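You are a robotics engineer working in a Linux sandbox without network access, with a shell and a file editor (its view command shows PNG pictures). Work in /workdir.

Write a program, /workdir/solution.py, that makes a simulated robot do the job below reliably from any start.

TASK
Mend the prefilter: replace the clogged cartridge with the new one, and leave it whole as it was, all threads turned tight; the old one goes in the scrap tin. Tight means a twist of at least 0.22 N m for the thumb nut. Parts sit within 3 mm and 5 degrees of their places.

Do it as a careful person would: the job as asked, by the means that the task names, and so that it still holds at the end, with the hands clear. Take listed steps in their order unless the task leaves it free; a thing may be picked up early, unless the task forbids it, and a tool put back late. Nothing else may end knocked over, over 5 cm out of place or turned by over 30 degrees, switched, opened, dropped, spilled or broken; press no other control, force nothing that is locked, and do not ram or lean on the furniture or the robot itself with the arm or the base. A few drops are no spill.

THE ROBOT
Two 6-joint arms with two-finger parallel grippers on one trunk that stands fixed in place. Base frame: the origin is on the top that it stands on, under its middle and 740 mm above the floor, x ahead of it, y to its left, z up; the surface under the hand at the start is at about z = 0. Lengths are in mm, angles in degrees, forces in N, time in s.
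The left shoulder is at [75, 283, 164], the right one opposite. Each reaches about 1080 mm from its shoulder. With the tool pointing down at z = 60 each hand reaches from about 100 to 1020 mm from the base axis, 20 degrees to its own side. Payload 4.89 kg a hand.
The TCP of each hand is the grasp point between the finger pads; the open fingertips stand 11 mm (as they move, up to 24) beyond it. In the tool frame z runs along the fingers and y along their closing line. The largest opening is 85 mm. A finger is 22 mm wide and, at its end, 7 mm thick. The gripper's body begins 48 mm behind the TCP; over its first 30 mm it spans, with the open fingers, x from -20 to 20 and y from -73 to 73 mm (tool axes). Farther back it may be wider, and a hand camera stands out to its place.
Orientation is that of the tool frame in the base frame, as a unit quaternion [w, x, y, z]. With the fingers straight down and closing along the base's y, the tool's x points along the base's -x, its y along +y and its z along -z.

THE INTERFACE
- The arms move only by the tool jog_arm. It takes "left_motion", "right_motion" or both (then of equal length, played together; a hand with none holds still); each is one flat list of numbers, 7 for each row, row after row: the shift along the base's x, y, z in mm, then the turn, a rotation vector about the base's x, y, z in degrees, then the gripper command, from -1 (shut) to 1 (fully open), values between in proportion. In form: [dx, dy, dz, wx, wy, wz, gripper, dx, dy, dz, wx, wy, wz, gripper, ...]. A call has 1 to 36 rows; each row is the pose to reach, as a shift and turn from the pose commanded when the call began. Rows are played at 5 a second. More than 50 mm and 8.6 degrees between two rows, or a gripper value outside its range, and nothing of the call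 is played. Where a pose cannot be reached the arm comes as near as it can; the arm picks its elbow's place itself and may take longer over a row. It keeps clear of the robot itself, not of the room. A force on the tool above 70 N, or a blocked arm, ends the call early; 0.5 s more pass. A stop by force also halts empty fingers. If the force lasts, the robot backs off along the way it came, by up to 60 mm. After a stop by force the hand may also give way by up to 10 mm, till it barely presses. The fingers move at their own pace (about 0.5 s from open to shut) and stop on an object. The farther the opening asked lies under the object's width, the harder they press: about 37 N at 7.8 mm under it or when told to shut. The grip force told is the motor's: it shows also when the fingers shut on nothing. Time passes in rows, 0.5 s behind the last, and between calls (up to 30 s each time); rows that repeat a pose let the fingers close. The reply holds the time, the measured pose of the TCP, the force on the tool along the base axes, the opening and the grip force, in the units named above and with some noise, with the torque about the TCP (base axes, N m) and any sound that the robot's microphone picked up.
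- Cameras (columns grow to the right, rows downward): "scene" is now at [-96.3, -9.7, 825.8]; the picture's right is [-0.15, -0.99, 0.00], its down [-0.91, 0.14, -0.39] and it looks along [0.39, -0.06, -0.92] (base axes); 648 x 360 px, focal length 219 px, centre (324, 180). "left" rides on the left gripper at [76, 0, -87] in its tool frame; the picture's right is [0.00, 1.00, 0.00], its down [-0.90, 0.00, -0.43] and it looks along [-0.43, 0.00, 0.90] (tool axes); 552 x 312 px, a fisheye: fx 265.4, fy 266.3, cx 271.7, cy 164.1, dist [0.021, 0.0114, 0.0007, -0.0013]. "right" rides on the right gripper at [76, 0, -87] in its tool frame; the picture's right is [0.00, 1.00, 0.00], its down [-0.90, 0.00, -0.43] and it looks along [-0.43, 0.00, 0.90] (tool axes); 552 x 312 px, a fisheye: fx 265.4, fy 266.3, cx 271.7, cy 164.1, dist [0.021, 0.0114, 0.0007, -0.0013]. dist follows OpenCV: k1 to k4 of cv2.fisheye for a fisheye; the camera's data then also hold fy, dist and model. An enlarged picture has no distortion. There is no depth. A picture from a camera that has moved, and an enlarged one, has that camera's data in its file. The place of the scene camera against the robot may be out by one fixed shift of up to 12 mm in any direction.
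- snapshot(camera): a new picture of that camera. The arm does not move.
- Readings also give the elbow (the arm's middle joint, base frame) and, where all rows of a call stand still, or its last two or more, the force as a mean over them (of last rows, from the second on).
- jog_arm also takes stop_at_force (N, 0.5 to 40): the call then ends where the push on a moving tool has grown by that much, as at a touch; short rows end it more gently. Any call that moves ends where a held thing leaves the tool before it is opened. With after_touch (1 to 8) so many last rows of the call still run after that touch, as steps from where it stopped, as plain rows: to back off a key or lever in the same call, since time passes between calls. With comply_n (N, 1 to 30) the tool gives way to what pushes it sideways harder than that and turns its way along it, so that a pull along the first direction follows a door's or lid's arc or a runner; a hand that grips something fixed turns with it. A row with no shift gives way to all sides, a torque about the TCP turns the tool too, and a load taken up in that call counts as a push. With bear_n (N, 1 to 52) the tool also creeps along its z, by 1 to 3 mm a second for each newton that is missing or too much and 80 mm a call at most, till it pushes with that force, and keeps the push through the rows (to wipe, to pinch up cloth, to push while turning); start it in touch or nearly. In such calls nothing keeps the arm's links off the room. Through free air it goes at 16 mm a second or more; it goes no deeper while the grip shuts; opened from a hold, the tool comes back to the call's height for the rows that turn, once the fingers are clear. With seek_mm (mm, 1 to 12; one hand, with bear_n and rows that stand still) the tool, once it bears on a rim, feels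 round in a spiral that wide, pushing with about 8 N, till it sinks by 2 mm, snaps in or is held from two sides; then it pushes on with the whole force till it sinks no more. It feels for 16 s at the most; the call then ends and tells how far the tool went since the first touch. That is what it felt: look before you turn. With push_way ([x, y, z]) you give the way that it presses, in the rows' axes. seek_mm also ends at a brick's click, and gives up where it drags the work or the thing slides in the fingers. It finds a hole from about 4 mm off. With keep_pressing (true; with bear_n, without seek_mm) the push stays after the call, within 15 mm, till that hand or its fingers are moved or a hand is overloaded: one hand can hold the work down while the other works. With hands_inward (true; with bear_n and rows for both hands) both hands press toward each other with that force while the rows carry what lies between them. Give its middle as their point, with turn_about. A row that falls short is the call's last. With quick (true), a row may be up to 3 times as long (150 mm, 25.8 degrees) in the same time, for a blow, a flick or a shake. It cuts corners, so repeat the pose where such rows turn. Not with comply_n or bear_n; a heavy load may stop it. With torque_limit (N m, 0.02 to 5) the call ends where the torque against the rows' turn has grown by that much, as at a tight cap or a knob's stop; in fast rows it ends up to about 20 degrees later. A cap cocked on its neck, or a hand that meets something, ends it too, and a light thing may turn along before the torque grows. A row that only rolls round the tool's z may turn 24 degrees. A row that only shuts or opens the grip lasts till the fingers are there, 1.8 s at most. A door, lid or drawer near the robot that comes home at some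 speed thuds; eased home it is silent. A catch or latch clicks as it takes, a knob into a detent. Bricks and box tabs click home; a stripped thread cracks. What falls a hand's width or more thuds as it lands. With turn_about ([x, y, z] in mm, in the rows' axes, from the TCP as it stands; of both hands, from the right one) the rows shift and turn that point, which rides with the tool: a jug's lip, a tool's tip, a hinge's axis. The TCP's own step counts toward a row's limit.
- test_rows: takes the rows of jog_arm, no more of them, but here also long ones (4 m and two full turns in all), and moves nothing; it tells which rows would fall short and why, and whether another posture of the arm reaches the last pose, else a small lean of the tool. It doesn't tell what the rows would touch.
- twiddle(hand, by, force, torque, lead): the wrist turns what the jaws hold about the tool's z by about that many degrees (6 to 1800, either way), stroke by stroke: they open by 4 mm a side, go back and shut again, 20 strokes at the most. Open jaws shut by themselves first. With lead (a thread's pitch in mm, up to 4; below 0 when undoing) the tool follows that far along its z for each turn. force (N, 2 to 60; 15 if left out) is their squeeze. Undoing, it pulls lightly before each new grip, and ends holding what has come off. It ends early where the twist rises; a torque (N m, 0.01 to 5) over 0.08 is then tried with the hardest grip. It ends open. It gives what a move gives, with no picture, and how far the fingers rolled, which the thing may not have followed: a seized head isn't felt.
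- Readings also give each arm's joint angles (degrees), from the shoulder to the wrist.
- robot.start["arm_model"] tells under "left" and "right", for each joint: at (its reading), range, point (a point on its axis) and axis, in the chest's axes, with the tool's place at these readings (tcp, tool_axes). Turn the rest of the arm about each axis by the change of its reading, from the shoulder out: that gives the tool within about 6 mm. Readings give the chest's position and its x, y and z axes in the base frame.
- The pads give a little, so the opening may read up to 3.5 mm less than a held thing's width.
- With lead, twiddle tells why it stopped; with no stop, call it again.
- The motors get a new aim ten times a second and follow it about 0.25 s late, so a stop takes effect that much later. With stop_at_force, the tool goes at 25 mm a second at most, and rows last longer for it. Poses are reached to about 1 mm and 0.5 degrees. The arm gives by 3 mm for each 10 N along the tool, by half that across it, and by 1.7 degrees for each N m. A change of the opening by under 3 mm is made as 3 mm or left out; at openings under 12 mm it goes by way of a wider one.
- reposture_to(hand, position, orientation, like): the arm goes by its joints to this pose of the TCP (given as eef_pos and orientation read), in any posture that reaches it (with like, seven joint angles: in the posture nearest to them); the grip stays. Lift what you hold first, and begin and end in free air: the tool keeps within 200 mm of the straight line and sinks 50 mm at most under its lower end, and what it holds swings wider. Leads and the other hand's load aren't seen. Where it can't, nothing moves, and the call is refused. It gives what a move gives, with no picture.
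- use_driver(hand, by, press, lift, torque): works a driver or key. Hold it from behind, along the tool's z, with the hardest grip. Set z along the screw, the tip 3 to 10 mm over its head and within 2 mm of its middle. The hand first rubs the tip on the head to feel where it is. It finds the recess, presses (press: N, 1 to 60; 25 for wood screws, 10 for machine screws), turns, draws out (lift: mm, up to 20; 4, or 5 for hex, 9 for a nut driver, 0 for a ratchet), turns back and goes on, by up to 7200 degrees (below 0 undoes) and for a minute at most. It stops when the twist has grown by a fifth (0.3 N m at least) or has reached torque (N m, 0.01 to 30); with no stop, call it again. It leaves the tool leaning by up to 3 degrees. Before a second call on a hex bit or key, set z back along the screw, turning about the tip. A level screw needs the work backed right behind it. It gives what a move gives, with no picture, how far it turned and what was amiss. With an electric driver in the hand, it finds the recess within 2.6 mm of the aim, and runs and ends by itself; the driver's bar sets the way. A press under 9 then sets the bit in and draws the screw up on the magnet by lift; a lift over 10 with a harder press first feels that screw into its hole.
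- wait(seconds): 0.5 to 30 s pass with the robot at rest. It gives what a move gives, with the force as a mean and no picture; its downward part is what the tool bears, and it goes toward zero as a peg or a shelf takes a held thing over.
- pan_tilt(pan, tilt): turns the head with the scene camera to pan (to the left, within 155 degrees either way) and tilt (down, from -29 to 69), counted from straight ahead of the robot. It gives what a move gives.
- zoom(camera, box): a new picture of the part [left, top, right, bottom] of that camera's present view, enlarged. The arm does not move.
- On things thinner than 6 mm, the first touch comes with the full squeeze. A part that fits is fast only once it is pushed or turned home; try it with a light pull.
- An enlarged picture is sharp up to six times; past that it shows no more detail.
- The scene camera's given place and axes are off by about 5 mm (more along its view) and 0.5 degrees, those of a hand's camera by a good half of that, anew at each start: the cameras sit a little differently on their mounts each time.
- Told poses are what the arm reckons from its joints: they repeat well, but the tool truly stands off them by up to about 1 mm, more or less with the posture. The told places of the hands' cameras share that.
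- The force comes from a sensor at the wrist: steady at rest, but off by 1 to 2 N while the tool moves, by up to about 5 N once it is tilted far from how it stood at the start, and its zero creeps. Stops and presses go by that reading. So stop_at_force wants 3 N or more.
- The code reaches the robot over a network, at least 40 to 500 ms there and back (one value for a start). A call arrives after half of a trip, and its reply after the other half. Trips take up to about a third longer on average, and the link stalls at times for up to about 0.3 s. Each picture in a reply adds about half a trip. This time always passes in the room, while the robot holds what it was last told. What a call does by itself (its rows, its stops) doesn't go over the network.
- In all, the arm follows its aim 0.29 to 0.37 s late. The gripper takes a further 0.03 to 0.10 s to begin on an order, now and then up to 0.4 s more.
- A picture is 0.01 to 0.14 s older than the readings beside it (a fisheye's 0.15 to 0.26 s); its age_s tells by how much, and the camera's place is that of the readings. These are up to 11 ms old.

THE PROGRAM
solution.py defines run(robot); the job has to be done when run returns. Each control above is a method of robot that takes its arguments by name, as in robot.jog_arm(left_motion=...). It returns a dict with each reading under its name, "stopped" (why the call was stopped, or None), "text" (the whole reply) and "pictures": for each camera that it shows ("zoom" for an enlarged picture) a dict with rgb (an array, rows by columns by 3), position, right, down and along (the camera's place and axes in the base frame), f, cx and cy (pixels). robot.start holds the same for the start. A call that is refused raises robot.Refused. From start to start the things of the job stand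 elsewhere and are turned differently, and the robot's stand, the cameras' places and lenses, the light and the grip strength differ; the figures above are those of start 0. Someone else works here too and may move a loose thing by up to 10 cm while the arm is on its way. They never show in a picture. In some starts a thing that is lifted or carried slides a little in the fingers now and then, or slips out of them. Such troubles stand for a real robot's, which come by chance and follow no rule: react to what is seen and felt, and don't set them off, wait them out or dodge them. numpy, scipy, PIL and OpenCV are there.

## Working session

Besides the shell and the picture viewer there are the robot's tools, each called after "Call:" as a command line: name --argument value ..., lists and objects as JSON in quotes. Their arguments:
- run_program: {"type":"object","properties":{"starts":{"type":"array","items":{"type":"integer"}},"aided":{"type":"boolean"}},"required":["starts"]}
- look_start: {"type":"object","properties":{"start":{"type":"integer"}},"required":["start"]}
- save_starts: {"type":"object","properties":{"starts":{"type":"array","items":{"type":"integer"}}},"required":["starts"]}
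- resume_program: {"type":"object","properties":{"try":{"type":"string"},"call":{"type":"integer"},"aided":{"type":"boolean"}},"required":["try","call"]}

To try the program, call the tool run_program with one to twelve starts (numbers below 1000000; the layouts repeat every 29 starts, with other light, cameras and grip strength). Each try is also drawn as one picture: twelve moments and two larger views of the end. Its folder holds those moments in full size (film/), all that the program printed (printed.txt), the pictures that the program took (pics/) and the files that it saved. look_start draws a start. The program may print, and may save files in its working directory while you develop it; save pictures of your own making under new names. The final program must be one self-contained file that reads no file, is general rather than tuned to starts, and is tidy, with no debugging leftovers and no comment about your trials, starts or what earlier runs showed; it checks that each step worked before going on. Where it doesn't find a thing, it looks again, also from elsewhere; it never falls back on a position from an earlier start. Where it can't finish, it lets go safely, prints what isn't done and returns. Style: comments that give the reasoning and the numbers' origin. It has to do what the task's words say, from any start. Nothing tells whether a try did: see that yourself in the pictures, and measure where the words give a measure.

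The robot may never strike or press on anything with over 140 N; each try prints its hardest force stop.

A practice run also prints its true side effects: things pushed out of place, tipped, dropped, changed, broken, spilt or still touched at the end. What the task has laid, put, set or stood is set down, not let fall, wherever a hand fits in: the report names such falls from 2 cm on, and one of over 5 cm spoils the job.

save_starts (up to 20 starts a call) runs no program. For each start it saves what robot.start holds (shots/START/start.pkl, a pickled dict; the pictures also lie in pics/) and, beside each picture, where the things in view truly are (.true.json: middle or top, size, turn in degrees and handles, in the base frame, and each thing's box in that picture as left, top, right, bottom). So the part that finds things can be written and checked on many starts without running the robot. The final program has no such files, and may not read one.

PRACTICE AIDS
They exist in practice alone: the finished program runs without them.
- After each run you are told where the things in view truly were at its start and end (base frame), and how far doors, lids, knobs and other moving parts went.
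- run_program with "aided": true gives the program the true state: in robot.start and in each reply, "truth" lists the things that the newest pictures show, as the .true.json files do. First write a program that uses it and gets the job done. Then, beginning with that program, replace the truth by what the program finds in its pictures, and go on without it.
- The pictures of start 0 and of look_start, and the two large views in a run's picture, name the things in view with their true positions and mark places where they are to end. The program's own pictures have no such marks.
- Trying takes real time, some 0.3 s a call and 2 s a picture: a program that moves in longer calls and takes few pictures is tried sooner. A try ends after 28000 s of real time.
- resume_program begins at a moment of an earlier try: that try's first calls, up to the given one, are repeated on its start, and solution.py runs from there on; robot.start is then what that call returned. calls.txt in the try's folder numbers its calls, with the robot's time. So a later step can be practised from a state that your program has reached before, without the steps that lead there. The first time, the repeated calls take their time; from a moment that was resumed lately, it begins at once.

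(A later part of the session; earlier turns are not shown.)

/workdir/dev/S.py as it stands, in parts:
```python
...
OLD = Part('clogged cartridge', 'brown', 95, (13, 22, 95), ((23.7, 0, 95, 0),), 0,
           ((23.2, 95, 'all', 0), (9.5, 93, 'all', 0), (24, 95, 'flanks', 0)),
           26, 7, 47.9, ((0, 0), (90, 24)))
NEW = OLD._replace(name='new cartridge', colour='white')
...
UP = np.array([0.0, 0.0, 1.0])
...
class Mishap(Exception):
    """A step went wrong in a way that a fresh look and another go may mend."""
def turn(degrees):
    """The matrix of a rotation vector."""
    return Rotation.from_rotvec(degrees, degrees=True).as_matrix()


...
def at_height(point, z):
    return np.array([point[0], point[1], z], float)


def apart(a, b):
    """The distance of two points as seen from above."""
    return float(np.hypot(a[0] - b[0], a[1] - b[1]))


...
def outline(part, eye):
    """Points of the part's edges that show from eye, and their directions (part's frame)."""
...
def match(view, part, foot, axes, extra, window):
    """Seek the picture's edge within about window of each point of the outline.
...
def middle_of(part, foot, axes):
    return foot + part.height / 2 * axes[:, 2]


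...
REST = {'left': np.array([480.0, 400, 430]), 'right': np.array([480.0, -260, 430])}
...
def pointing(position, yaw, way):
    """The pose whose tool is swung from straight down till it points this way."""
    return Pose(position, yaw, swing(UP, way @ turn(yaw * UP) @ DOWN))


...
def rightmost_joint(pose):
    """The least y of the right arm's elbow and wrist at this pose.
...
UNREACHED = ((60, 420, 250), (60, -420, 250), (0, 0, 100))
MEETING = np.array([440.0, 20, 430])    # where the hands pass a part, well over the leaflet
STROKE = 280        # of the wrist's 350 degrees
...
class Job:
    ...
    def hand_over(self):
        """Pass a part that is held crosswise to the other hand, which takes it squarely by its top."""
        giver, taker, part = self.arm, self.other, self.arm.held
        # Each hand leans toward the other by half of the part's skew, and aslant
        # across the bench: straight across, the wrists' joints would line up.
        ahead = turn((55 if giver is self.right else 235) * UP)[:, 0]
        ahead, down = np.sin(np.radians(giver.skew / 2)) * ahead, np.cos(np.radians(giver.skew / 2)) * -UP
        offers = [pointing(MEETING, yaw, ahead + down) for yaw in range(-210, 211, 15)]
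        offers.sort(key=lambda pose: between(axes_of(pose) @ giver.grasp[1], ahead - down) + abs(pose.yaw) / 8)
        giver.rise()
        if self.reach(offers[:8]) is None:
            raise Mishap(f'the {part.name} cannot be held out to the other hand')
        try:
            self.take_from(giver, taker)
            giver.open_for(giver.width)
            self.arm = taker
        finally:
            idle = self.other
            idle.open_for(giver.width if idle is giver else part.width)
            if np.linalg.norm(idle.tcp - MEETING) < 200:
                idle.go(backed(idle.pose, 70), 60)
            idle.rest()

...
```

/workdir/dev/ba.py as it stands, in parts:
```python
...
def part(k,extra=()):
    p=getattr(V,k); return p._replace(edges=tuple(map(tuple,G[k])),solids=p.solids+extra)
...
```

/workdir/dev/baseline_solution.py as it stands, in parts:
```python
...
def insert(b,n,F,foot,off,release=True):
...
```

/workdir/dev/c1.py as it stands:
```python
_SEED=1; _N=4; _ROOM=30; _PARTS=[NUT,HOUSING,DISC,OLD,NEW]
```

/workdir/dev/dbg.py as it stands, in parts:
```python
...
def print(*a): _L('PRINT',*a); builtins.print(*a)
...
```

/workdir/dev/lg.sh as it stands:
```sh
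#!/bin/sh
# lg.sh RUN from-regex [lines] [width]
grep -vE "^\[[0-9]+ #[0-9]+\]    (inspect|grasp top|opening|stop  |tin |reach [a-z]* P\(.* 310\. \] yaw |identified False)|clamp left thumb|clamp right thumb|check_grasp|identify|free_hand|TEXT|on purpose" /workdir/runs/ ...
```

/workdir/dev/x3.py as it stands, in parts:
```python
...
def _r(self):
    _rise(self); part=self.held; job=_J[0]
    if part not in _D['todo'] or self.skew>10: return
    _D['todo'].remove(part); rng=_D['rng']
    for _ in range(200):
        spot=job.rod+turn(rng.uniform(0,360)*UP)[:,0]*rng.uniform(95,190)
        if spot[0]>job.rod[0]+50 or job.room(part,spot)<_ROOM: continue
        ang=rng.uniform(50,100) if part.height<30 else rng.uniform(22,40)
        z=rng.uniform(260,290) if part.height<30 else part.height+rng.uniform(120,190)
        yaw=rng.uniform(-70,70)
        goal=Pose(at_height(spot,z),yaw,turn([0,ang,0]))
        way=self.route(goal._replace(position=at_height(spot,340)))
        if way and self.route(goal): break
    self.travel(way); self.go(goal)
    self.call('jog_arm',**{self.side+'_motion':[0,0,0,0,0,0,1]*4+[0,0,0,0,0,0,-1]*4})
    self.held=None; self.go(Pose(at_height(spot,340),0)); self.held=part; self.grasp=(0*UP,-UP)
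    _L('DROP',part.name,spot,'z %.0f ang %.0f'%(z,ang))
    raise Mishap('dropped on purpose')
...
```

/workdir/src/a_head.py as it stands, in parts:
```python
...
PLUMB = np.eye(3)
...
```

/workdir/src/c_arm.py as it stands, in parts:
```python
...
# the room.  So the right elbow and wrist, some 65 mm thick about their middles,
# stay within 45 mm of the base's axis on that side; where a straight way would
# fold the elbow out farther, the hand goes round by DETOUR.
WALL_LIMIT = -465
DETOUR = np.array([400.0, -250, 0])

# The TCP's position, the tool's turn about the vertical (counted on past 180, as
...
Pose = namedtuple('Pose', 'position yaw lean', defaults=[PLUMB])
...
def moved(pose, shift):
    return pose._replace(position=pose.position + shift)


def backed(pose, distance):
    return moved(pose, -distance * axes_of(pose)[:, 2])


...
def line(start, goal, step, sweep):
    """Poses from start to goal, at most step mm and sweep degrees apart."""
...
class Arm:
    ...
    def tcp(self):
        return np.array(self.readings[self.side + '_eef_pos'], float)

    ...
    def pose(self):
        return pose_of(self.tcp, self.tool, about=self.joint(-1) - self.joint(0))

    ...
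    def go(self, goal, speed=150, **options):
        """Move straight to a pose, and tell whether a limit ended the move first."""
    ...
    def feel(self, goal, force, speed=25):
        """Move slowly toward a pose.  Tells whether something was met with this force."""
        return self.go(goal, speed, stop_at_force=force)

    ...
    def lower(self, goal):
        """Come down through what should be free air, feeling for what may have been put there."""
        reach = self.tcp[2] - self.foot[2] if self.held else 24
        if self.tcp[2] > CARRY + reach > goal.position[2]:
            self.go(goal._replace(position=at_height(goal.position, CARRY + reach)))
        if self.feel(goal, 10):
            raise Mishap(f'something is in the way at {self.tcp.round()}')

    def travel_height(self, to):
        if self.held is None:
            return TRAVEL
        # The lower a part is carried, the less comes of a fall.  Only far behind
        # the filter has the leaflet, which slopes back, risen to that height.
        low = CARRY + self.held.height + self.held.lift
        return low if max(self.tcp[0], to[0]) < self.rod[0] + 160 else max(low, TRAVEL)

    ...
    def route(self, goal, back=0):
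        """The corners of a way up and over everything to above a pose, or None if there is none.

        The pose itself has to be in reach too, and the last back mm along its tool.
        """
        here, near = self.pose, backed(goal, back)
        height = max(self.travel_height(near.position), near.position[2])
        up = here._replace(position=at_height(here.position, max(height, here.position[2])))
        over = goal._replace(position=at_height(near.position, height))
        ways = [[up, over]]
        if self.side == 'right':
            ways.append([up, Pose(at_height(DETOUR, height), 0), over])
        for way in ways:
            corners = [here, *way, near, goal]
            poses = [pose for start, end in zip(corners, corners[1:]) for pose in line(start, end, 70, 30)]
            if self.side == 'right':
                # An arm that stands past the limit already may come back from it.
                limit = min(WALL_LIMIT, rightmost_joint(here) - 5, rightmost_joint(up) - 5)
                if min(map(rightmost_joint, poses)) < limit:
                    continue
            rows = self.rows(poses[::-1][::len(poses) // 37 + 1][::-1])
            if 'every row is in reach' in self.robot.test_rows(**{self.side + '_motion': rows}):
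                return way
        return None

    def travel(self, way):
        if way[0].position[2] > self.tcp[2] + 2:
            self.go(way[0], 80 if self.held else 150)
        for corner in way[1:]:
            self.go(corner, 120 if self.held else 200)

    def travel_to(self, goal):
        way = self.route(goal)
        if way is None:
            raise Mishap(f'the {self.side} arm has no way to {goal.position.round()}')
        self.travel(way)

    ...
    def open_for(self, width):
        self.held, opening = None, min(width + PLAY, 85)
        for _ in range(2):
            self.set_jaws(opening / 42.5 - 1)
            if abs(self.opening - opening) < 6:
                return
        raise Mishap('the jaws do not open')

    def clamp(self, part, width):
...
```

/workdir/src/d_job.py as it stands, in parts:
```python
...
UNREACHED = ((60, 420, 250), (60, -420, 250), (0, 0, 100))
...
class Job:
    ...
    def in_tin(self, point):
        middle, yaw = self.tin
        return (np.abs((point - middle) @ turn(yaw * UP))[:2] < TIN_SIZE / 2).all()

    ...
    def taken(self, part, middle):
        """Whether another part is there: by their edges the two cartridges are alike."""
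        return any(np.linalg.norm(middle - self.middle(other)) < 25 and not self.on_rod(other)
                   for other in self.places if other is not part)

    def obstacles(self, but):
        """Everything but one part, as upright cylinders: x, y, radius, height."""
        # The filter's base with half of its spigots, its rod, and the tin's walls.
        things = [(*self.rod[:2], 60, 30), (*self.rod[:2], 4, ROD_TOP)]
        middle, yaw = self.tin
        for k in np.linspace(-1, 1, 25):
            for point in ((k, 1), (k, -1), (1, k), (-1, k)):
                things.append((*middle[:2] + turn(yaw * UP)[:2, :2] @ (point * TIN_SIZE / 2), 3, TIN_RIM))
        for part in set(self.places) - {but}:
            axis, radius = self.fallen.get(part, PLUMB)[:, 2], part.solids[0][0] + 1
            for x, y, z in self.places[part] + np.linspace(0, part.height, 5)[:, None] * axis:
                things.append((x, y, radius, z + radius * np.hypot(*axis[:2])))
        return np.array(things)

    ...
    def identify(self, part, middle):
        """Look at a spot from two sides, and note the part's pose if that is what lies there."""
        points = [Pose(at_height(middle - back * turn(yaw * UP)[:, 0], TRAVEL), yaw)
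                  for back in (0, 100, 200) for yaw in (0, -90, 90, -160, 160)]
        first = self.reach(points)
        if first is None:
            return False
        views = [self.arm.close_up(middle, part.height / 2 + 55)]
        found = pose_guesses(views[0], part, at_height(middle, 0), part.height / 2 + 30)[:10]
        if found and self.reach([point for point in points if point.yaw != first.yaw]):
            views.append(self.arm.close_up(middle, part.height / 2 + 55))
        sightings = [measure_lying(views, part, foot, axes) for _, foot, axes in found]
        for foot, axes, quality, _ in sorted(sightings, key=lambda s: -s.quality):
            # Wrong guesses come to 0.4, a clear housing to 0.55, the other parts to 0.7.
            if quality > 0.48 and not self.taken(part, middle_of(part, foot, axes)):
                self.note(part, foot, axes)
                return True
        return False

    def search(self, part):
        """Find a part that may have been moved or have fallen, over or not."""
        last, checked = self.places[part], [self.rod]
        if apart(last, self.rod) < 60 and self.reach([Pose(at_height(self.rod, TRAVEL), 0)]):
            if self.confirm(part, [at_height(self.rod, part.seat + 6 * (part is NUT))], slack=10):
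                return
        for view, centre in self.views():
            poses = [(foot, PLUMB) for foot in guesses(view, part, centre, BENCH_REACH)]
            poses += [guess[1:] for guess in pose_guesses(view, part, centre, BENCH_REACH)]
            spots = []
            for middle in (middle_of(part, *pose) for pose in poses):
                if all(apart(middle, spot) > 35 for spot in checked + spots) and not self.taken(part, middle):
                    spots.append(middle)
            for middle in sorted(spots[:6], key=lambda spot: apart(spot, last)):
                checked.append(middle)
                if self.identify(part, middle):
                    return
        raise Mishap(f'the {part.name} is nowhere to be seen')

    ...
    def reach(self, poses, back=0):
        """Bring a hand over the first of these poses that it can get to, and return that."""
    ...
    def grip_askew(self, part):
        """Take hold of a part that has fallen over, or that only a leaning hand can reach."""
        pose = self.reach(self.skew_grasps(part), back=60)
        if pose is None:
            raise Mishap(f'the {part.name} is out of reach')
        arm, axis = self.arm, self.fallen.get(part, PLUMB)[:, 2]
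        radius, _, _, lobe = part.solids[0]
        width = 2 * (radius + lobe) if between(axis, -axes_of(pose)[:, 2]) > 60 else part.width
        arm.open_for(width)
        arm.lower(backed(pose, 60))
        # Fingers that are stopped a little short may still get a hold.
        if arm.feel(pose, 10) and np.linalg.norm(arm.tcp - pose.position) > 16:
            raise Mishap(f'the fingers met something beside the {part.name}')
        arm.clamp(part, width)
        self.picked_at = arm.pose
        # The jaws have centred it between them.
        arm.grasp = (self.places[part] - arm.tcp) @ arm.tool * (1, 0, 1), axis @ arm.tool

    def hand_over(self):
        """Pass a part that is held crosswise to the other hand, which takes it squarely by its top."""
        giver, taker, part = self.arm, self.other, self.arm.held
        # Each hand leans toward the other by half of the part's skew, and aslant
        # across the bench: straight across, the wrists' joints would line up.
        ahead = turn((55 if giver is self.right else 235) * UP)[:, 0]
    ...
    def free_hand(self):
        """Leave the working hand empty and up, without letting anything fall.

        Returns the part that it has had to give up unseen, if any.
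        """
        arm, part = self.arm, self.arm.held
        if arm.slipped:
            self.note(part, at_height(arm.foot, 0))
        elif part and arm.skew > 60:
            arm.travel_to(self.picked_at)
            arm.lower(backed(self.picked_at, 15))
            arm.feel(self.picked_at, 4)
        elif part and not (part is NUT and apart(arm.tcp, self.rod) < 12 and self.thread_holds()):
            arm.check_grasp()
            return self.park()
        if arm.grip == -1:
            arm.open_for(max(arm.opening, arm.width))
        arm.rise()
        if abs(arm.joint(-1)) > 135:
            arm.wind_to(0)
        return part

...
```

```bash
cd /workdir && python - <<'E'
import re
def sub(f,a,b):
    s=open(f).read(); assert s.count(a)==1,(f,a,s.count(a)); open(f,'w').write(s.replace(a,b))
C,D='src/c_arm.py','src/d_job.py'
sub(C,'''# stay within 45 mm of the base's axis on that side; where a straight way would
# fold the elbow out farther, the hand goes round by DETOUR.
WALL_LIMIT = -465
DETOUR = np.array([400.0, -250, 0])
''','''# stay within 45 mm of the base's axis on that side.
WALL_LIMIT = -465
# Where a straight way folds an arm too far, the hand goes round by the middle of its reach.
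DETOUR = {'left': np.array([400.0, 200, 0]), 'right': np.array([400.0, -250, 0])}
''')
sub(C,'''        height = max(self.travel_height(near.position), near.position[2])
        up = here._replace(position=at_height(here.position, max(height, here.position[2])))
        over = goal._replace(position=at_height(near.position, height))
        ways = [[up, over]]
        if self.side == 'right':
            ways.append([up, Pose(at_height(DETOUR, height), 0), over])
        for way in ways:
''','''        height = self.travel_height(near.position)
        up, over = (moved(pose, max(height - pose.position[2], 0) * UP) for pose in (here, near))
        for way in ([up, over], [up, Pose(at_height(DETOUR[self.side], height), 0), over]):
''')
sub(D,'''        arm.lower(backed(pose, 60))
        # Fingers that are stopped a little short may still get a hold.
        if arm.feel(pose, 10) and np.linalg.norm(arm.tcp - pose.position) > 16:
            raise Mishap(f'the fingers met something beside the {part.name}')
        arm.clamp(part, width)
        self.picked_at = arm.pose
        # The jaws have centred it between them.
        arm.grasp = (self.places[part] - arm.tcp) @ arm.tool * (1, 0, 1), axis @ arm.tool
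''','''        arm.lower(backed(pose, 60))
        try:
            # Fingers that are stopped a little short may still get a hold.
            if arm.feel(pose, 10) and np.linalg.norm(arm.tcp - pose.position) > 16:
                raise Mishap(f'the fingers met something beside the {part.name}')
            arm.clamp(part, width)
            self.picked_at = arm.pose
            # The jaws have centred it between them.
            arm.grasp = (self.places[part] - arm.tcp) @ arm.tool * (1, 0, 1), axis @ arm.tool
        finally:
            if arm.held is None:
                arm.open_for(width)
            arm.go(backed(pose, 60), 60)        # only the way it came is known to be free
''')
sub(D,'''        elif part and arm.skew > 60:
            arm.travel_to(self.picked_at)
            arm.lower(backed(self.picked_at, 15))
            arm.feel(self.picked_at, 4)
''','''        elif part and arm.skew > 60:
            arm.travel_to(backed(self.picked_at, 60))
            arm.lower(backed(self.picked_at, 60))
            arm.feel(self.picked_at, 4)
            arm.open_for(arm.width)
            arm.go(backed(self.picked_at, 60), 60)
''')
sub(D,'''    def obstacles(self, but):
''','''    def doubtful(self, spot):
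        """Whether a spot may be on the leaflet, whose pictures and folds look like the parts."""
        if spot[0] < self.rod[0] + 70 or self.in_tin(spot):
            return False
        # The leaflet has no blank 80 mm across.
        return np.linalg.norm(self.cells[self.bare > 40] - at_height(spot, 0), axis=1).min() > 45

    def obstacles(self, but):
''')
sub(D,'''            # Wrong guesses come to 0.4, a clear housing to 0.55, the other parts to 0.7.
            if quality > 0.48 and not self.taken(part, middle_of(part, foot, axes)):
''','''            middle = middle_of(part, foot, axes)
            # Chance edges make up to 0.45 of an outline.  Half of a lying cartridge's
            # is two straight lines, which a wall of the tin has too.
            needed = 0.7 if self.doubtful(middle) else 0.62 if part in (OLD, NEW) else 0.48
            if quality > needed and not self.taken(part, middle):
''')
sub(D,'''            for middle in sorted(spots[:6], key=lambda spot: apart(spot, last)):
''','''            likeliest = sorted(spots, key=self.doubtful)[:5]
            for middle in sorted(likeliest, key=lambda spot: apart(spot, last) + 500 * self.doubtful(spot)):
''')
sub('dev/x3.py',"""        ang=rng.uniform(50,100) if part.height<30 else rng.uniform(22,40)
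        z=rng.uniform(260,290) if part.height<30 else part.height+rng.uniform(120,190)
        yaw=rng.uniform(-70,70)""","""        if min(np.hypot(spot[0]-x,spot[1]-y)-r for x,y,r in UNREACHED)<90: continue
        ang=rng.uniform(50,100) if part.height<30 else rng.uniform(18,32)
        z=rng.uniform(250,270) if part.height<30 else part.height+rng.uniform(90,150)
        yaw=rng.uniform(-130,130)""")
E
echo '_SEED=2; _N=2; _ROOM=30; _PARTS=[NUT,HOUSING,DISC,OLD,NEW]' > dev/c1.py && dev/mk.sh dev/dbg.py dev/x3.py dev/c1.py; python -c "import dev.S"; dev/lg.sh 027_start3 DROP 40 150 | grep -A12 "fasten\|put_on left sealing" | head -30;  dev/lg.sh 027_start2 "fasten" 10
```

```text
[601 #309] fasten right
[601 #309] search right thumb nut
[619 #317] identified True | [202.3 229.9 13.4] t51 q0.77 | [196.3 227. 13.4] t34 q0.46 | [200.3 228.2 11. ] t0 q0.45 ([203.0, 231.0, 14.0], -14.0, -98.0, 54)
[619 #317] grip_askew right thumb nut
[635 #320] reach left P([196.9 231. 32.7] yaw 13 lean 15) 7 of 33
[659 #327] reach left P([387.3 -96.4 27.3] yaw -105 lean 40) 0 of 30
[659 #328] set_down left [390. -86. 0.] -105
[676 #335] PRINT Mishap: the left arm has no way to [480. 400. 430.].
[681 #336] fasten left
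[681 #336] PRINT Mishap: the left arm has no way to [480. 400. 430.].
```

```bash
cd /workdir && sed -n '/grip_askew right thumb/,$p' runs/027_start2/log.txt | head -14 | cut -c1-220; ls runs/027_start2/pics | tail -4
```

```text
[619 #317] grip_askew right thumb nut
[635 #320]    reach left P([196.9 231.   32.7] yaw 13 lean 15) 7 of 33
[648 #324] clamp left thumb nut 37.6
[650 #325]    opening 37.9 [-1.2, 0.5, 3.2]
[659 #327]    reach left P([387.3 -96.4  27.3] yaw -105 lean 40) 0 of 30
[659 #328]    tin [366.  -96.5   0. ] 84 0.25
[659 #328] set_down left [390. -86.   0.] -105
[659 #328] check_grasp left
[659 #329]    inspect thumb nut exp [389.5 -85.9 195.5] -> [388.4 -85.6 194.5] dtilt 3.4 q 0.99 spin 51.2 ([390.0, -85.0, 206.0], 193.0, 141.0, 4)
[659 #329]    grasp top [ 4.9 -0.2 12.4] [38.2  2.4]
[672 #332]    stop  {'stop_at_force': 4} [386.2 -97.8  27.6] yaw -105.2 [-0.1, -0.6, 1.4] ([390.0, -86.0, 11.0], 0.0, 140.0, 1)
[676 #335]    inspect thumb nut exp [389.5 -86.3   0. ] -> [389.3 -86.1  -0.2] dtilt 0.0 q 0.92 spin 49.8 ([390.0, -86.0, 11.0], 0.0, 140.0, 0)
[676 #335] PRINT Mishap: the left arm has no way to [480. 400. 430.].
[676 #335] free_hand left
449_zoom.json
449_zoom.png
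455_zoom.json
455_zoom.png
```

```bash
cd /workdir && cat > dev/sub.py <<'E'
A,B,C,D='src/a_head.py','src/b_vision.py','src/c_arm.py','src/d_job.py'
def sub(f,a,b):
    s=open(f).read(); assert s.count(a)==1,(f,a,s.count(a)); open(f,'w').write(s.replace(a,b))
E
python - <<'E'
from dev.sub import *
sub(C,'''        for way in ([up, over], [up, Pose(at_height(DETOUR[self.side], height), 0), over]):
''','''        detour = Pose(at_height(DETOUR[self.side], height), 0)
        for way in ([up, over], [up._replace(lean=PLUMB), detour, over]):
''')
sub(C,'''        if way[0].position[2] > self.tcp[2] + 2:
            self.go(way[0], 80 if self.held else 150)
''','''        if len(line(self.pose, way[0], 2, 2)) > 1:
            self.go(way[0], 80 if self.held else 150)
''')
sub(C,'''# Where a straight way folds an arm too far, the hand goes round by the middle of its reach.
''','''# Where the straight way is barred, the hand comes upright and goes by the middle of its reach.
''')
E
dev/mk.sh dev/dbg.py dev/x3.py dev/c1.py; python -c "import dev.S"
```

```text
(no output)
```

Call:
run_program --starts '[1,2,3,4,5,6,7,8]' --aided true

```text
start 1: the program ran to its end; ended at 880 s after 466 calls; force stops 0; side effects: none; picture: runs/029_start1/film.png
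truly, at the start (base frame, mm): new cartridge middle [359.0, 13.0, 48.0], turned 123.0 degrees; sealing disc middle [290.0, 120.0, 130.0], turned -90.0 degrees; filter housing middle [290.0, 120.0, 94.0], turned -90.0 degrees; thumb nut middle [290.0, 120.0, 173.0], turned -90.0 degrees; clogged cartridge middle [290.0, 120.0, 74.0], turned -90.0 degrees; scrap top [415.0, -146.0, 4.0], turned -60.0 degrees; leaflet middle [551.0, 280.0, 133.0], turned -97.0 degrees; scrap tin middle [415.0, -146.0, 18.0], turned -60.0 degrees
truly, at the end (base frame, mm): new cartridge middle [290.0, 120.0, 74.0], turned 123.0 degrees; sealing disc middle [290.0, 119.0, 130.0], turned -90.0 degrees; filter housing middle [290.0, 119.0, 94.0], turned 133.0 degrees; thumb nut middle [117.0, 117.0, 11.0], turned -60.0 degrees; clogged cartridge middle [411.0, -147.0, 52.0], turned -90.0 degrees; scrap top [415.0, -146.0, 4.0], turned -60.0 degrees; leaflet middle [551.0, 280.0, 133.0], turned -97.0 degrees
Mishap: dropped on purpose.
Mishap: dropped on purpose.
Mishap: the other hand cannot get at the housing.
Mishap: the other hand cannot get at the housing.
Mishap: the thumb nut cannot be held out to the other hand.
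Mishap: the right arm has no way to [ 480. -260.  430.].
Mishap: the right arm has no way to [ 480. -260.  430.].
Mishap: the right arm has no way to [ 480. -260.  430.].
Mishap: the right arm has no way to [ 480. -260.  430.].
Mishap: the right arm has no way to [ 480. -260.  430.].
Mishap: the right arm has no way to [ 480. -260.  430.].
Mishap: the right arm has no way to [ 480. -260.  430.].
Mishap: the right arm has no way to [ 480. -260.  430.].
Mishap: the right arm has no way to [ 480. -260.  430.].
Mishap: the right arm has no way to [ 480. -260.  430.].
Mishap: the right arm has no way to [ 480. -260.  430.].
Not done: screw the thumb nut tight; leave the clogged cartridge in the scrap tin; take the hands clear.

start 2: the program ran to its end; ended at 1136 s after 606 calls; force stops 0; side effects: none; picture: runs/029_start2/film.png
truly, at the start (base frame, mm): new cartridge middle [196.0, -38.0, 48.0], turned 65.0 degrees; sealing disc middle [340.0, 70.0, 130.0], turned -90.0 degrees; filter housing middle [340.0, 70.0, 94.0], turned -90.0 degrees; thumb nut middle [340.0, 70.0, 173.0], turned -90.0 degrees; clogged cartridge middle [340.0, 70.0, 74.0], turned -90.0 degrees; scrap top [255.0, -231.0, 4.0], turned -119.0 degrees; leaflet middle [647.0, 119.0, 133.0], turned -101.0 degrees
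truly, at the end (base frame, mm): new cartridge middle [340.0, 70.0, 74.0], turned -13.0 degrees; sealing disc middle [339.0, 70.0, 130.0], turned -91.0 degrees; filter housing middle [339.0, 70.0, 94.0], turned -90.0 degrees; thumb nut middle [340.0, 70.0, 173.0], turned -31.0 degrees; clogged cartridge middle [250.0, -232.0, 52.0], turned -90.0 degrees; scrap top [255.0, -231.0, 4.0], turned -118.0 degrees
Mishap: dropped on purpose.
Mishap: dropped on purpose.
Mishap: the other hand cannot get at the new cartridge.
Mishap: the other hand cannot get at the new cartridge.
The prefilter is mended.

start 3: the program ran to its end; ended at 1094 s after 670 calls; force stops 0; side effects: none; picture: runs/029_start3/film.png
truly, at the start (base frame, mm): new cartridge middle [428.0, 30.0, 48.0], turned 137.0 degrees; sealing disc middle [340.0, 120.0, 130.0], turned -90.0 degrees; filter housing middle [340.0, 120.0, 94.0], turned -90.0 degrees; thumb nut middle [340.0, 120.0, 173.0], turned -90.0 degrees; clogged cartridge middle [340.0, 120.0, 74.0], turned -90.0 degrees; scrap top [395.0, -123.0, 4.0], turned -146.0 degrees; scrap tin middle [395.0, -123.0, 18.0], turned -146.0 degrees; leaflet middle [656.0, 159.0, 133.0], turned -96.0 degrees
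truly, at the end (base frame, mm): 
Mishap: dropped on purpose.
Mishap: dropped on purpose.
Mishap: the jaws shut to 33.1 mm, which is not the housing.
Mishap: the other hand cannot get at the clogged cartridge.
Mishap: the other hand cannot get at the clogged cartridge.
The prefilter is mended.

start 4: the program ran to its end; ended at 1918 s after 1072 calls; force stops 0; side effects: none; picture: runs/029_start4/film.png
truly, at the start (base frame, mm): new cartridge middle [220.0, 87.0, 48.0], turned 36.0 degrees; sealing disc middle [340.0, 70.0, 130.0], turned -90.0 degrees; filter housing middle [340.0, 70.0, 94.0], turned -90.0 degrees; thumb nut middle [340.0, 70.0, 173.0], turned -90.0 degrees; clogged cartridge middle [340.0, 70.0, 74.0], turned -90.0 degrees; scrap top [394.0, -172.0, 4.0], turned -154.0 degrees; scrap tin middle [394.0, -172.0, 18.0], turned -154.0 degrees; leaflet middle [633.0, 110.0, 133.0], turned -95.0 degrees
truly, at the end (base frame, mm): new cartridge middle [339.0, 70.0, 74.0], turned 54.0 degrees; sealing disc middle [340.0, 70.0, 130.0], turned -90.0 degrees; filter housing middle [339.0, 70.0, 94.0], turned -90.0 degrees; thumb nut middle [340.0, 70.0, 173.0], turned -28.0 degrees; clogged cartridge middle [485.0, -120.0, 24.0], turned 25.0 degrees; scrap top [393.0, -176.0, 4.0], turned -154.0 degrees; scrap tin middle [393.0, -176.0, 18.0], turned -154.0 degrees
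Mishap: dropped on purpose.
Mishap: the clogged cartridge is nowhere to be seen.
Mishap: dropped on purpose.
Mishap: the other hand cannot get at the new cartridge.
Mishap: the other hand cannot get at the new cartridge.
Mishap: the clogged cartridge is nowhere to be seen.
Mishap: the clogged cartridge is nowhere to be seen.
Mishap: the clogged cartridge is nowhere to be seen.
Mishap: the clogged cartridge is nowhere to be seen.
Mishap: the clogged cartridge is nowhere to be seen.
Mishap: the clogged cartridge is nowhere to be seen.
Not done: leave the clogged cartridge in the scrap tin.

start 5: the program ran to its end; ended at 1040 s after 534 calls; force stops 0; side effects: none; picture: runs/029_start5/film.png
truly, at the start (base frame, mm): new cartridge middle [240.0, 55.0, 48.0], turned -1.0 degrees; sealing disc middle [340.0, 120.0, 130.0], turned -90.0 degrees; filter housing middle [340.0, 120.0, 94.0], turned -90.0 degrees; thumb nut middle [340.0, 120.0, 173.0], turned -90.0 degrees; clogged cartridge middle [340.0, 120.0, 74.0], turned -90.0 degrees; scrap top [365.0, -161.0, 4.0], turned -124.0 degrees; leaflet middle [528.0, 264.0, 133.0], turned -89.0 degrees; scrap tin middle [365.0, -161.0, 18.0], turned -124.0 degrees
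truly, at the end (base frame, mm): new cartridge middle [341.0, 120.0, 74.0], turned 148.0 degrees; sealing disc middle [340.0, 119.0, 130.0], turned -106.0 degrees; filter housing middle [339.0, 120.0, 94.0], turned -90.0 degrees; thumb nut middle [340.0, 120.0, 173.0], turned -133.0 degrees; clogged cartridge middle [360.0, -161.0, 52.0], turned -23.0 degrees; scrap top [365.0, -161.0, 4.0], turned -124.0 degrees; leaflet middle [528.0, 264.0, 133.0], turned -89.0 degrees; scrap tin middle [365.0, -161.0, 18.0], turned -124.0 degrees
Mishap: dropped on purpose.
Mishap: dropped on purpose.
Mishap: the new cartridge slipped out of the fingers.
The prefilter is mended.

start 6: the program ran to its end; ended at 1161 s after 968 calls; force stops 0; side effects: none; picture: runs/029_start6/film.png
truly, at the start (base frame, mm): new cartridge middle [411.0, -17.0, 48.0], turned 58.0 degrees; filter housing middle [290.0, 70.0, 94.0], turned -90.0 degrees; thumb nut middle [290.0, 70.0, 173.0], turned -90.0 degrees; clogged cartridge middle [290.0, 70.0, 74.0], turned -90.0 degrees; scrap top [185.0, -200.0, 4.0], turned -122.0 degrees; leaflet middle [607.0, 55.0, 133.0], turned -83.0 degrees
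truly, at the end (base frame, mm): new cartridge middle [291.0, 70.0, 74.0], turned 58.0 degrees; sealing disc middle [290.0, 70.0, 130.0], turned 21.0 degrees; filter housing middle [290.0, 69.0, 94.0], turned 158.0 degrees; thumb nut middle [290.0, 70.0, 173.0], turned -33.0 degrees; clogged cartridge middle [183.0, -202.0, 52.0], turned -160.0 degrees; scrap top [185.0, -200.0, 4.0], turned -122.0 degrees
Mishap: dropped on purpose.
Mishap: dropped on purpose.
The prefilter is mended.

start 7: the program ran to its end; ended at 1213 s after 707 calls; force stops 0; side effects: none; picture: runs/029_start7/film.png
truly, at the start (base frame, mm): new cartridge middle [300.0, -15.0, 48.0], turned -84.0 degrees; sealing disc middle [290.0, 120.0, 130.0], turned -90.0 degrees; filter housing middle [290.0, 120.0, 94.0], turned -90.0 degrees; thumb nut middle [290.0, 120.0, 173.0], turned -90.0 degrees; clogged cartridge middle [290.0, 120.0, 74.0], turned -90.0 degrees; scrap top [280.0, -237.0, 4.0], turned -63.0 degrees; leaflet middle [562.0, 257.0, 133.0], turned -85.0 degrees
truly, at the end (base frame, mm): new cartridge middle [289.0, 120.0, 74.0], turned 135.0 degrees; sealing disc middle [290.0, 120.0, 130.0], turned -15.0 degrees; filter housing middle [290.0, 120.0, 94.0], turned -60.0 degrees; thumb nut middle [290.0, 120.0, 173.0], turned -36.0 degrees; clogged cartridge middle [284.0, -254.0, 52.0], turned 52.0 degrees; scrap top [280.0, -237.0, 4.0], turned -63.0 degrees; leaflet middle [562.0, 257.0, 133.0], turned -85.0 degrees
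Mishap: the housing slipped out of the fingers.
Mishap: dropped on purpose.
Mishap: dropped on purpose.
Mishap: the other hand cannot get at the new cartridge.
Mishap: the other hand cannot get at the new cartridge.
Mishap: the sealing disc slipped out of the fingers.
The prefilter is mended.

start 8: the program ran to its end; ended at 1097 s after 640 calls; force stops 0; side effects: none; picture: runs/029_start8/film.png
truly, at the start (base frame, mm): new cartridge middle [232.0, -83.0, 48.0], turned -145.0 degrees; sealing disc middle [290.0, 70.0, 130.0], turned -90.0 degrees; filter housing middle [290.0, 70.0, 94.0], turned -90.0 degrees; thumb nut middle [290.0, 70.0, 173.0], turned -90.0 degrees; clogged cartridge middle [290.0, 70.0, 74.0], turned -90.0 degrees; scrap top [306.0, -255.0, 4.0], turned -95.0 degrees; leaflet middle [574.0, 171.0, 133.0], turned -84.0 degrees
truly, at the end (base frame, mm): new cartridge middle [290.0, 70.0, 74.0], turned -151.0 degrees; sealing disc middle [290.0, 70.0, 130.0], turned -39.0 degrees; filter housing middle [289.0, 70.0, 94.0], turned -91.0 degrees; thumb nut middle [290.0, 70.0, 173.0], turned 59.0 degrees; clogged cartridge middle [306.0, -258.0, 52.0], turned -157.0 degrees; scrap top [306.0, -255.0, 4.0], turned -95.0 degrees; leaflet middle [574.0, 171.0, 133.0], turned -84.0 degrees
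Mishap: dropped on purpose.
Mishap: dropped on purpose.
Mishap: the right arm has no way to [290.  70. 225.].
Mishap: the other hand cannot get at the clogged cartridge.
Mishap: the other hand cannot get at the clogged cartridge.
The prefilter is mended.
```

```bash
cd /workdir && for s in 1 2 3 4 7 8; do echo == $s; grep -vE "^\[[0-9]+ #[0-9]+\]    (inspect|grasp top|opening|stop  |tin )" runs/029_start$s/log.txt | grep -A1 -B1 "take_from" | grep -v "^--" | sed 's/  */ /g; s/PRINT Mishap//' | cut -d' ' -f3- | tr '\n' ' ' | sed 's/reach/\n/g' | cut -c1-160; echo; done; dev/lg.sh 029_start1 fasten 12; dev/lg.sh 029_start8 DROP 70 | grep -B6 -A6 "no way"
```

```text
== 1

 left P([440. 20. 430.] yaw -120 lean 45) 0 of 8 take_from left left right : the other hand cannot get at the housing. 
 left P([440. 20. 430.] yaw -150 lean 45) 3 of 8 take_from left left right : the other hand cannot get at the housing. 
 left P([440. 20. 430.] yaw -90 lean 45) 4 of 8 take_from left left right clamp right housing 36.1 

== 2

 left P([440. 20. 430.] yaw -120 lean 45) 0 of 8 take_from left left right : the other hand cannot get at the new cartridge. 
 left P([440. 20. 430.] yaw -150 lean 45) 3 of 8 take_from left left right : the other hand cannot get at the new cartridge. 
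 left P([440. 20. 430.] yaw -90 lean 45) 4 of 8 take_from left left right clamp right new cartridge 47.9 
 right P([440. 20. 430.] yaw -120 lean 68) 0 of 8 take_from right right left clamp left sealing disc 22.0 

== 3

 left P([440. 20. 430.] yaw -120 lean 45) 0 of 8 take_from left left right : the other hand cannot get at the clogged cartridge. 
 left P([440. 20. 430.] yaw -150 lean 45) 3 of 8 take_from left left right : the other hand cannot get at the clogged cartridge. 
 left P([440. 20. 430.] yaw -90 lean 39) 4 of 8 take_from left left right clamp right clogged cartridge 47.9 

== 4

 left P([440. 20. 430.] yaw -120 lean 45) 0 of 8 take_from left left right : the other hand cannot get at the new cartridge. 
 left P([440. 20. 430.] yaw -150 lean 45) 3 of 8 take_from left left right : the other hand cannot get at the new cartridge. 
 left P([440. 20. 430.] yaw -90 lean 45) 4 of 8 take_from left left right clamp right new cartridge 47.9 

== 7

 left P([440. 20. 430.] yaw 60 lean 41) 0 of 8 take_from left left right : the other hand cannot get at the new cartridge. 
 left P([440. 20. 430.] yaw 30 lean 45) 2 of 8 take_from left left right : the other hand cannot get at the new cartridge. 
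 left P([440. 20. 430.] yaw -120 lean 45) 0 of 8 take_from left left right clamp right new cartridge 47.9 
 left P([440. 20. 430.] yaw -120 lean 42) 0 of 8 take_from left left right clamp right clogged cartridge 47.9 

== 8

 left P([440. 20. 430.] yaw 0 lean 90) 0 of 8 take_from left left right clamp right sealing disc 22.0 
 left P([440. 20. 430.] yaw -120 lean 45) 0 of 8 take_from left left right : the other hand cannot get at the clogged cartridge. 
 left P([440. 20. 430.] yaw -150 lean 42) 3 of 8 take_from left left right : the other hand cannot get at the clogged cartridge. 
 left P([440. 20. 430.] yaw -90 lean 42) 4 of 8 take_from left left right clamp right clogged cartridge 47.9 

[818 #380] fasten right
[818 #380] search right thumb nut
[839 #388] identified True | [116.6 117.4 11. ] t180 q0.73 | [115.1 118.1 13.4] t51 q0.54 | [118. 117. 19.] t90 q0.49 ([117.0, 117.0, 11.0], 0.0, -60.0, 180)
[839 #388] grip_askew right thumb nut
[842 #389] reach right P([116.6 117.4 26. ] yaw 0 lean 0) 0 of 81
[859 #395] hand_over right
[862 #396] reach right None None of 8
[862 #396] PRINT Mishap: the thumb nut cannot be held out to the other hand.
[880 #403] search right thumb nut
[880 #403] PRINT Mishap: the right arm has no way to [ 480. -260. 430.].
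[880 #403] fasten right
[880 #403] search right thumb nut
[481 #271] clamp left sealing disc 50
[484 #273] hand_over left
[491 #275] reach left P([440. 20. 430.] yaw 0 lean 90) 0 of 8
[491 #275] take_from left left right
[504 #283] clamp right sealing disc 22.0
[514 #288] fit_on_rod right
[514 #288] PRINT Mishap: the right arm has no way to [290. 70. 225.].
[519 #290] reach right P([390.3 333.9 31.3] yaw 0 lean 1) 1 of 30
[519 #292] set_down right [390. 334. 0.] 0
[535 #299] put_on right sealing disc
[539 #301] reach right P([390.2 334.5 30. ] yaw 0 lean 0) 0 of 19
[550 #307] grip right sealing disc
[560 #314] clamp right sealing disc 22.0
```

```bash
cd /workdir && grep -n "take_from" runs/029_start2/log.txt | head -1; grep -n "cannot be held\|reach right None" runs/029_start1/log.txt; grep -n "no way" runs/029_start8/log.txt; python - <<'E'
def idx(run,t):
    L=[l.split() for l in open(f'/workdir/runs/{run}/calls.txt') if l[0].isdigit()]
    print(run,[(l[0],l[1],l[3][:4]) for l in L if t-8<float(l[1])<t+1.5][:14])
import re
for run,pat in (('029_start2','take_from'),('029_start1','hand_over right'),('029_start8','fit_on_rod right')):
    t=[float(re.match(r'\[(\d+)',l)[1]) for l in open(f'/workdir/runs/{run}/log.txt') if pat in l][0]; print(t); idx(run,t+2)
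E
```

```text
125:[527 #271] take_from left left right
199:[862 #396]    reach right None None of 8
200:[862 #396] PRINT Mishap: the thumb nut cannot be held out to the other hand.
130:[514 #288] PRINT Mishap: the right arm has no way to [290.  70. 225.].
527.0
029_start2 [('303', '521.8', 'jog_'), ('304', '522.0', 'test'), ('305', '527.2', 'jog_'), ('306', '529.3', 'jog_'), ('307', '529.5', 'test')]
859.0
029_start1 [('455', '854.9', 'jog_'), ('456', '856.5', 'jog_'), ('457', '858.7', 'jog_'), ('458', '861.5', 'jog_'), ('459', '861.7', 'test')]
514.0
029_start8 [('323', '508.7', 'jog_'), ('324', '510.8', 'jog_'), ('325', '510.9', 'test'), ('326', '514.2', 'jog_'), ('327', '514.4', 'zoom'), ('328', '514.9', 'test')]
```

```bash
cd /workdir && cat dev/fk.py; cat > /tmp/t20.py <<'E'
import sys; sys.path.insert(0,'/workdir')
from dev.S import *
rest=Pose(REST['right'],0)
print('rest',rightmost_joint(rest))
for M in [(440,20,430),(500,20,430),(500,80,430),(540,60,430),(540,120,430),(500,140,430),(460,160,430)]:
  for az in (55,70):
    row=[]
    for lean,reach in ((37,55),(45,55),(45,95),(52,95),(68,20),(90,20)):
        way=np.sin(np.radians(lean))*turn(az*UP)[:,0]-np.cos(np.radians(lean))*UP
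        g=pointing(np.array(M,float)-reach*way,0,way); n=backed(g,110)
        row.append(round(min(rightmost_joint(p) for a,b in((rest,n),(n,g)) for p in line(a,b,30,10))))
    print(M,az,row)
E
python /tmp/t20.py
```

```text
import pickle,numpy as np
from scipy.spatial.transform import Rotation as R
from scipy.optimize import least_squares
np.set_printoptions(precision=0,suppress=True,linewidth=200)
M=pickle.load(open('/workdir/shots/0/start.pkl','rb'))['arm_model']
def fk(side,q):
    m=M[side]; Rm=np.eye(3); t=np.zeros(3); pts=[]
    for i in range(7):
        p=np.array(m['point'][i]); pts.append(Rm@p+t+[0,0,164])
        if i==2: continue
        r=R.from_rotvec(np.array(m['axis'][i])*(q[i]-m['at'][i]),degrees=True).as_matrix()
        t=Rm@(p-r@p)+t; Rm=Rm@r
    return Rm@np.array(m['tcp'])+t+[0,0,164], Rm@np.array(m['tool_axes']).T, np.array(pts)
def ik(side,q0,pos,ax):
    def c(q):
        p,a,_=fk(side,q); return np.r_[p-pos,200*R.from_matrix(a@ax.T).as_rotvec(),q[2]]
    r=least_squares(c,q0); return r.x,r.cost
rest -423.37031810719634
(440, 20, 430) 55 [-472, -478, -478, -478, -467, -438]
(440, 20, 430) 70 [-452, -454, -454, -449, -442, -461]
(500, 20, 430) 55 [-451, -456, -455, -455, -446, -439]
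(500, 20, 430) 70 [-435, -437, -438, -436, -437, -463]
(500, 80, 430) 55 [-445, -461, -465, -468, -460, -436]
(500, 80, 430) 70 [-432, -441, -441, -442, -435, -438]
(540, 60, 430) 55 [-436, -447, -449, -451, -444, -426]
(540, 60, 430) 70 [-426, -431, -431, -432, -427, -447]
(540, 120, 430) 55 [-431, -442, -448, -459, -450, -438]
(540, 120, 430) 70 [-426, -429, -431, -435, -432, -424]
(500, 140, 430) 55 [-437, -451, -460, -474, -462, -449]
(500, 140, 430) 70 [-429, -437, -440, -446, -441, -428]
(460, 160, 430) 55 [-444, -461, -471, -490, -476, -463]
(460, 160, 430) 70 [-434, -446, -452, -460, -452, -436]
```

```bash
cd /workdir && cat > /tmp/t21.py <<'E'
import sys; sys.path.insert(0,'/workdir')
from dev.S import *
for z in (110,223,310,345):
    print('z',z,'   cols y=',list(range(300,-351,-50)))
    for x in range(500,49,-50):
        print('%4d'%x,' '.join('%3d'%(-420-rightmost_joint(Pose(np.array([x,y,z],float),0))) for y in range(300,-351,-50)))
E
python /tmp/t21.py 2>&1 | grep -v Warn
```

```text
z 110    cols y= [300, 250, 200, 150, 100, 50, 0, -50, -100, -150, -200, -250, -300, -350]
 500 -262 -228 -196 -165 -135 -108 -82 -59 -39 -23 -11  -3   9  47
 450 -257 -222 -189 -158 -127 -99 -72 -48 -28 -13  -3   0   9  44
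 400 -252 -217 -183 -151 -119 -89 -61 -36 -15   0   7   6   9  41
 350 -248 -212 -177 -144 -110 -78 -48 -21   0  16  21  14   8  37
 300 -244 -208 -172 -137 -102 -68 -35  -5  20  37  40  25   7  30
 250 -242 -205 -168 -131 -94 -57 -21  12  42  63  67  42   5  18
 200 -240 -203 -165 -126 -87 -48  -8  31  67  95 103  69   2  -9
 150 -240 -202 -163 -123 -83 -40   3  48  92 131 149 110  -4 -78
 100 -242 -203 -163 -123 -80 -36  10  61 114 165 201 172 -31 -49
  50 -244 -205 -166 -125 -81 -36  13  67 126 189 246 258  35  59
z 223    cols y= [300, 250, 200, 150, 100, 50, 0, -50, -100, -150, -200, -250, -300, -350]
 500 -262 -218 -181 -146 -114 -85 -60 -38 -20  -7   0   1   9  47
 450 -249 -208 -170 -135 -102 -72 -46 -23  -5   5   9   6   9  44
 400 -240 -199 -160 -124 -90 -58 -30  -6  11  21  21  12   9  41
 350 -232 -190 -151 -113 -77 -43 -13  12  31  40  38  21   8  37
 300 -225 -183 -142 -103 -64 -28   4  33  54  64  58  32   7  30
 250 -220 -177 -135 -93 -53 -13  23  55  81  93  85  49   5  18
 200 -216 -172 -129 -85 -42   0  40  78 109 127 120  73   2  -9
 150 -215 -170 -125 -80 -34  10  56  99 137 163 163 109  -4 -78
 100 -215 -169 -123 -77 -30  18  67 116 162 199 213 168 -31 -49
  50 -217 -171 -125 -78 -29  20  72 125 177 226 260 249  34  59
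z 310    cols y= [300, 250, 200, 150, 100, 50, 0, -50, -100, -150, -200, -250, -300, -350]
 500 -285 -228 -182 -143 -109 -79 -52 -30 -13  -2   3   3   9  47
 450 -267 -212 -168 -130 -95 -64 -37 -14   1  11  13   8   9  44
 400 -249 -199 -156 -116 -80 -48 -19   3  19  27  25  14   9  41
 350 -236 -188 -144 -104 -66 -31  -1  22  39  46  41  22   8  37
 300 -227 -178 -134 -91 -52 -15  17  44  63  70  61  33   7  30
 250 -219 -171 -125 -81 -38   0  37  67  89  98  86  48   5  18
 200 -214 -165 -117 -72 -27  15  55  90 117 130 119  70   2  -9
 150 -211 -161 -113 -65 -18  27  71 111 144 164 159 104  -4 -78
 100 -211 -160 -110 -62 -13  35  82 128 168 198 206 159 -31 -49
  50 -213 -161 -111 -62 -12  38  88 138 184 225 251 237  33  56
z 345    cols y= [300, 250, 200, 150, 100, 50, 0, -50, -100, -150, -200, -250, -300, -350]
 500 -279 -242 -187 -146 -110 -79 -52 -30 -13  -1   3   3   9  47
 450 -288 -219 -172 -131 -95 -63 -36 -14   2  11  13   8   9  44
 400 -262 -204 -158 -117 -80 -47 -19   3  19  27  25  14   9  41
 350 -245 -192 -146 -104 -65 -30   0  23  40  46  41  22   8  37
 300 -233 -181 -135 -91 -51 -13  18  45  63  69  60  32   7  30
 250 -225 -173 -125 -80 -37   2  38  68  89  96  85  47   5  18
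 200 -219 -166 -117 -71 -26  16  56  90 116 128 116  68   2  -9
 150 -215 -162 -112 -64 -17  28  72 111 143 161 155 102  -4 -78
 100 -214 -161 -110 -60 -11  36  83 127 166 195 201 155 -31 -49
  50 -216 -163 -111 -60 -10  39  89 137 182 221 245 230  32  55
```

```bash
cd /workdir && python - <<'E'
from dev.sub import *
sub(C,'''# Where the straight way is barred, the hand comes upright and goes by the middle of its reach.
DETOUR = {'left': np.array([400.0, 200, 0]), 'right': np.array([400.0, -250, 0])}
''','''# Where the straight way is barred, the hand comes upright and goes round by one of these.
DETOURS = (420, 50), (400, -250)
''')
sub(C,'''        detour = Pose(at_height(DETOUR[self.side], height), 0)
        for way in ([up, over], [up._replace(lean=PLUMB), detour, over]):
''','''        detours = [[up._replace(lean=PLUMB), Pose(at_height(point, height), 0), over]
                   for point in DETOURS[:1 if self.side == 'left' else 2]]
        for way in ([up, over], *detours):
''')
sub(D,'MEETING = np.array([440.0, 20, 430]) ','MEETING = np.array([520.0, 50, 430]) ')
sub(D,'(55 if giver is self.right else 235)','(60 if giver is self.right else 240)')
E
grep -B9 -A8 "33.1 mm" runs/029_start3/log.txt | cut -c1-200;  sed -n '/DROP clog/,$p' runs/029_start4/log.txt | grep -E "identif|DROP" | head -24 | cut -c1-150
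```

```text
[463 #267]    stop  {'stop_at_force': 8} [340.5 119.1 150.9] yaw -0.1 [-1.0, -0.3, 0.4] ([340.0, 119.0, 130.0], 121.0, -89.0, 0)
[466 #270]    inspect sealing disc exp [340.7 119.  120. ] -> [340.4 119.1 120.4] dtilt 0.0 q 0.87  ([340.0, 119.0, 130.0], 121.0, -89.0, 0)
[466 #270] put_on left housing
[470 #272]    reach left P([254.8 -65.4 146. ] yaw 0 lean 0) 0 of 19
[471 #274]    tin [ 390. -122.    0.] 32 0.8
[471 #275]    inspect housing exp [253.3 -68.4   0. ] -> [255.4 -68.4  -0.6] dtilt 0.0 q 0.96  ([256.0, -68.0, 68.0], 0.0, -67.0, 0)
[476 #278]    inspect housing exp [255.4 -68.4   0. ] -> [255.7 -68.4  -0.5] dtilt 0.0 q 0.88  ([256.0, -68.0, 68.0], 0.0, -67.0, 0)
[476 #278] grip left housing
[486 #285] clamp left housing 36.1
[488 #287] PRINT Mishap: the jaws shut to 33.1 mm, which is not the housing.
[488 #287] free_hand left
[492 #289] put_on left housing
[494 #290]    reach left P([255.7 -68.4 146. ] yaw -30 lean 0) 3 of 19
[495 #292]    tin [ 391.5 -122.     0. ] 32 0.8
[495 #293]    inspect housing exp [254.2 -68.4   0. ] -> [255.5 -68.4   0.2] dtilt 0.0 q 0.95  ([256.0, -68.0, 68.0], 0.0, -67.0, 0)
[500 #296]    inspect housing exp [255.5 -68.4   0. ] -> [255.7 -68.    0.1] dtilt 0.0 q 0.76  ([256.0, -68.0, 68.0], 0.0, -67.0, 0)
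[500 #296] grip left housing
[507 #301] clamp left housing 36.1
[418 #216] DROP clogged cartridge [371.5 -49.6   0. ] z 199 ang 30
[424 #220] identify left clogged cartridge [423.  -84.5  47.5]
[436 #224]    identified False | [ 476.8 -121.2   31.7] t95 q0.57 | [ 477.  -121.3   30.9] t86 q0.56 ([485.0, -120.0, 24.0], -7.0, 25.0, 90)
[436 #224] identify left clogged cartridge [ 444.  -140.    47.5]
[445 #228]    identified False | [ 479.3 -123.4   24. ] t90 q0.56 | [ 477.6 -124.2   30.6] t93 q0.53 ([485.0, -120.0, 24.0], -7.0, 25.0, 90)
[445 #228] identify left clogged cartridge [ 481.5 -120.5   24. ]
[455 #232]    identified False | [ 482.4 -122.3   24. ] t90 q0.53 | [ 482.4 -122.4   24. ] t90 q0.52 | [ 482.1 -136.1   47.5] t0 q0.32 ([485.0, -120.0
[465 #236] identify left clogged cartridge [440.5  -8.5  47.5]
[476 #240]    identified False | [487.1 -89.   24. ] t90 q0.34 | [487. -89.  24.] t90 q0.33 | [456.9 -87.9  47.5] t0 q0.26 ([485.0, -120.0, 24.0], -7.
[476 #240] identify left clogged cartridge [797.5 260.   24. ]
[481 #242]    identified False ([485.0, -120.0, 24.0], -7.0, 25.0, 90)
[542 #268] DROP new cartridge [227.1  40.9   0. ] z 211 ang 23
[548 #272] identify left new cartridge [61.5 85.  24. ]
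[565 #276]    identified False | [ 3.4 35.1 27.7] t89 q0.28 | [67.8 60.9 24. ] t90 q0.28 | [115.  116.2  24. ] t90 q0.27 ([145.0, -116.0, 24.0], -10.0
[565 #276] identify left new cartridge [ 142.5 -114.5   24. ]
[575 #280]    identified True | [ 145.3 -115.8   24. ] t90 q0.88 | [ 145.3 -115.8   24. ] t90 q0.87 | [ 111.6 -178.9   47.5] t0 q0.33 ([145.0, -116.0,
[581 #283] identify left new cartridge [ 106.5 -135.5   47.5]
[599 #287]    identified True | [ 146.2 -115.5   24. ] t90 q0.69 | [ 146.2 -115.4   24. ] t90 q0.69 | [ 106.6 -176.5   47.5] t0 q0.21 ([145.0, -116.0,
[658 #307] identify left new cartridge [ 147. -116.   24.]
[676 #311]    identified True | [ 150.  -118.3   24. ] t90 q0.87 | [ 150.  -118.3   24. ] t90 q0.86 | [ 111.9 -179.    47.5] t0 q0.33 ([150.0, -118.0,
[682 #314] identify left new cartridge [ 147. -116.   24.]
[701 #318]    identified True | [ 150.1 -118.4   24. ] t90 q0.87 | [ 150.  -118.4   24. ] t90 q0.86 | [ 112.  -179.3   47.5] t0 q0.33 ([150.0, -118.0,
[770 #338] identify left new cartridge [ 111.  -137.    47.5]
[788 #342]    identified True | [ 158.9 -122.    24. ] t90 q0.77 | [ 158.9 -122.    24. ] t90 q0.77 | [ 107.  -193.1   47.5] t0 q0.26 ([158.0, -122.0,
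```

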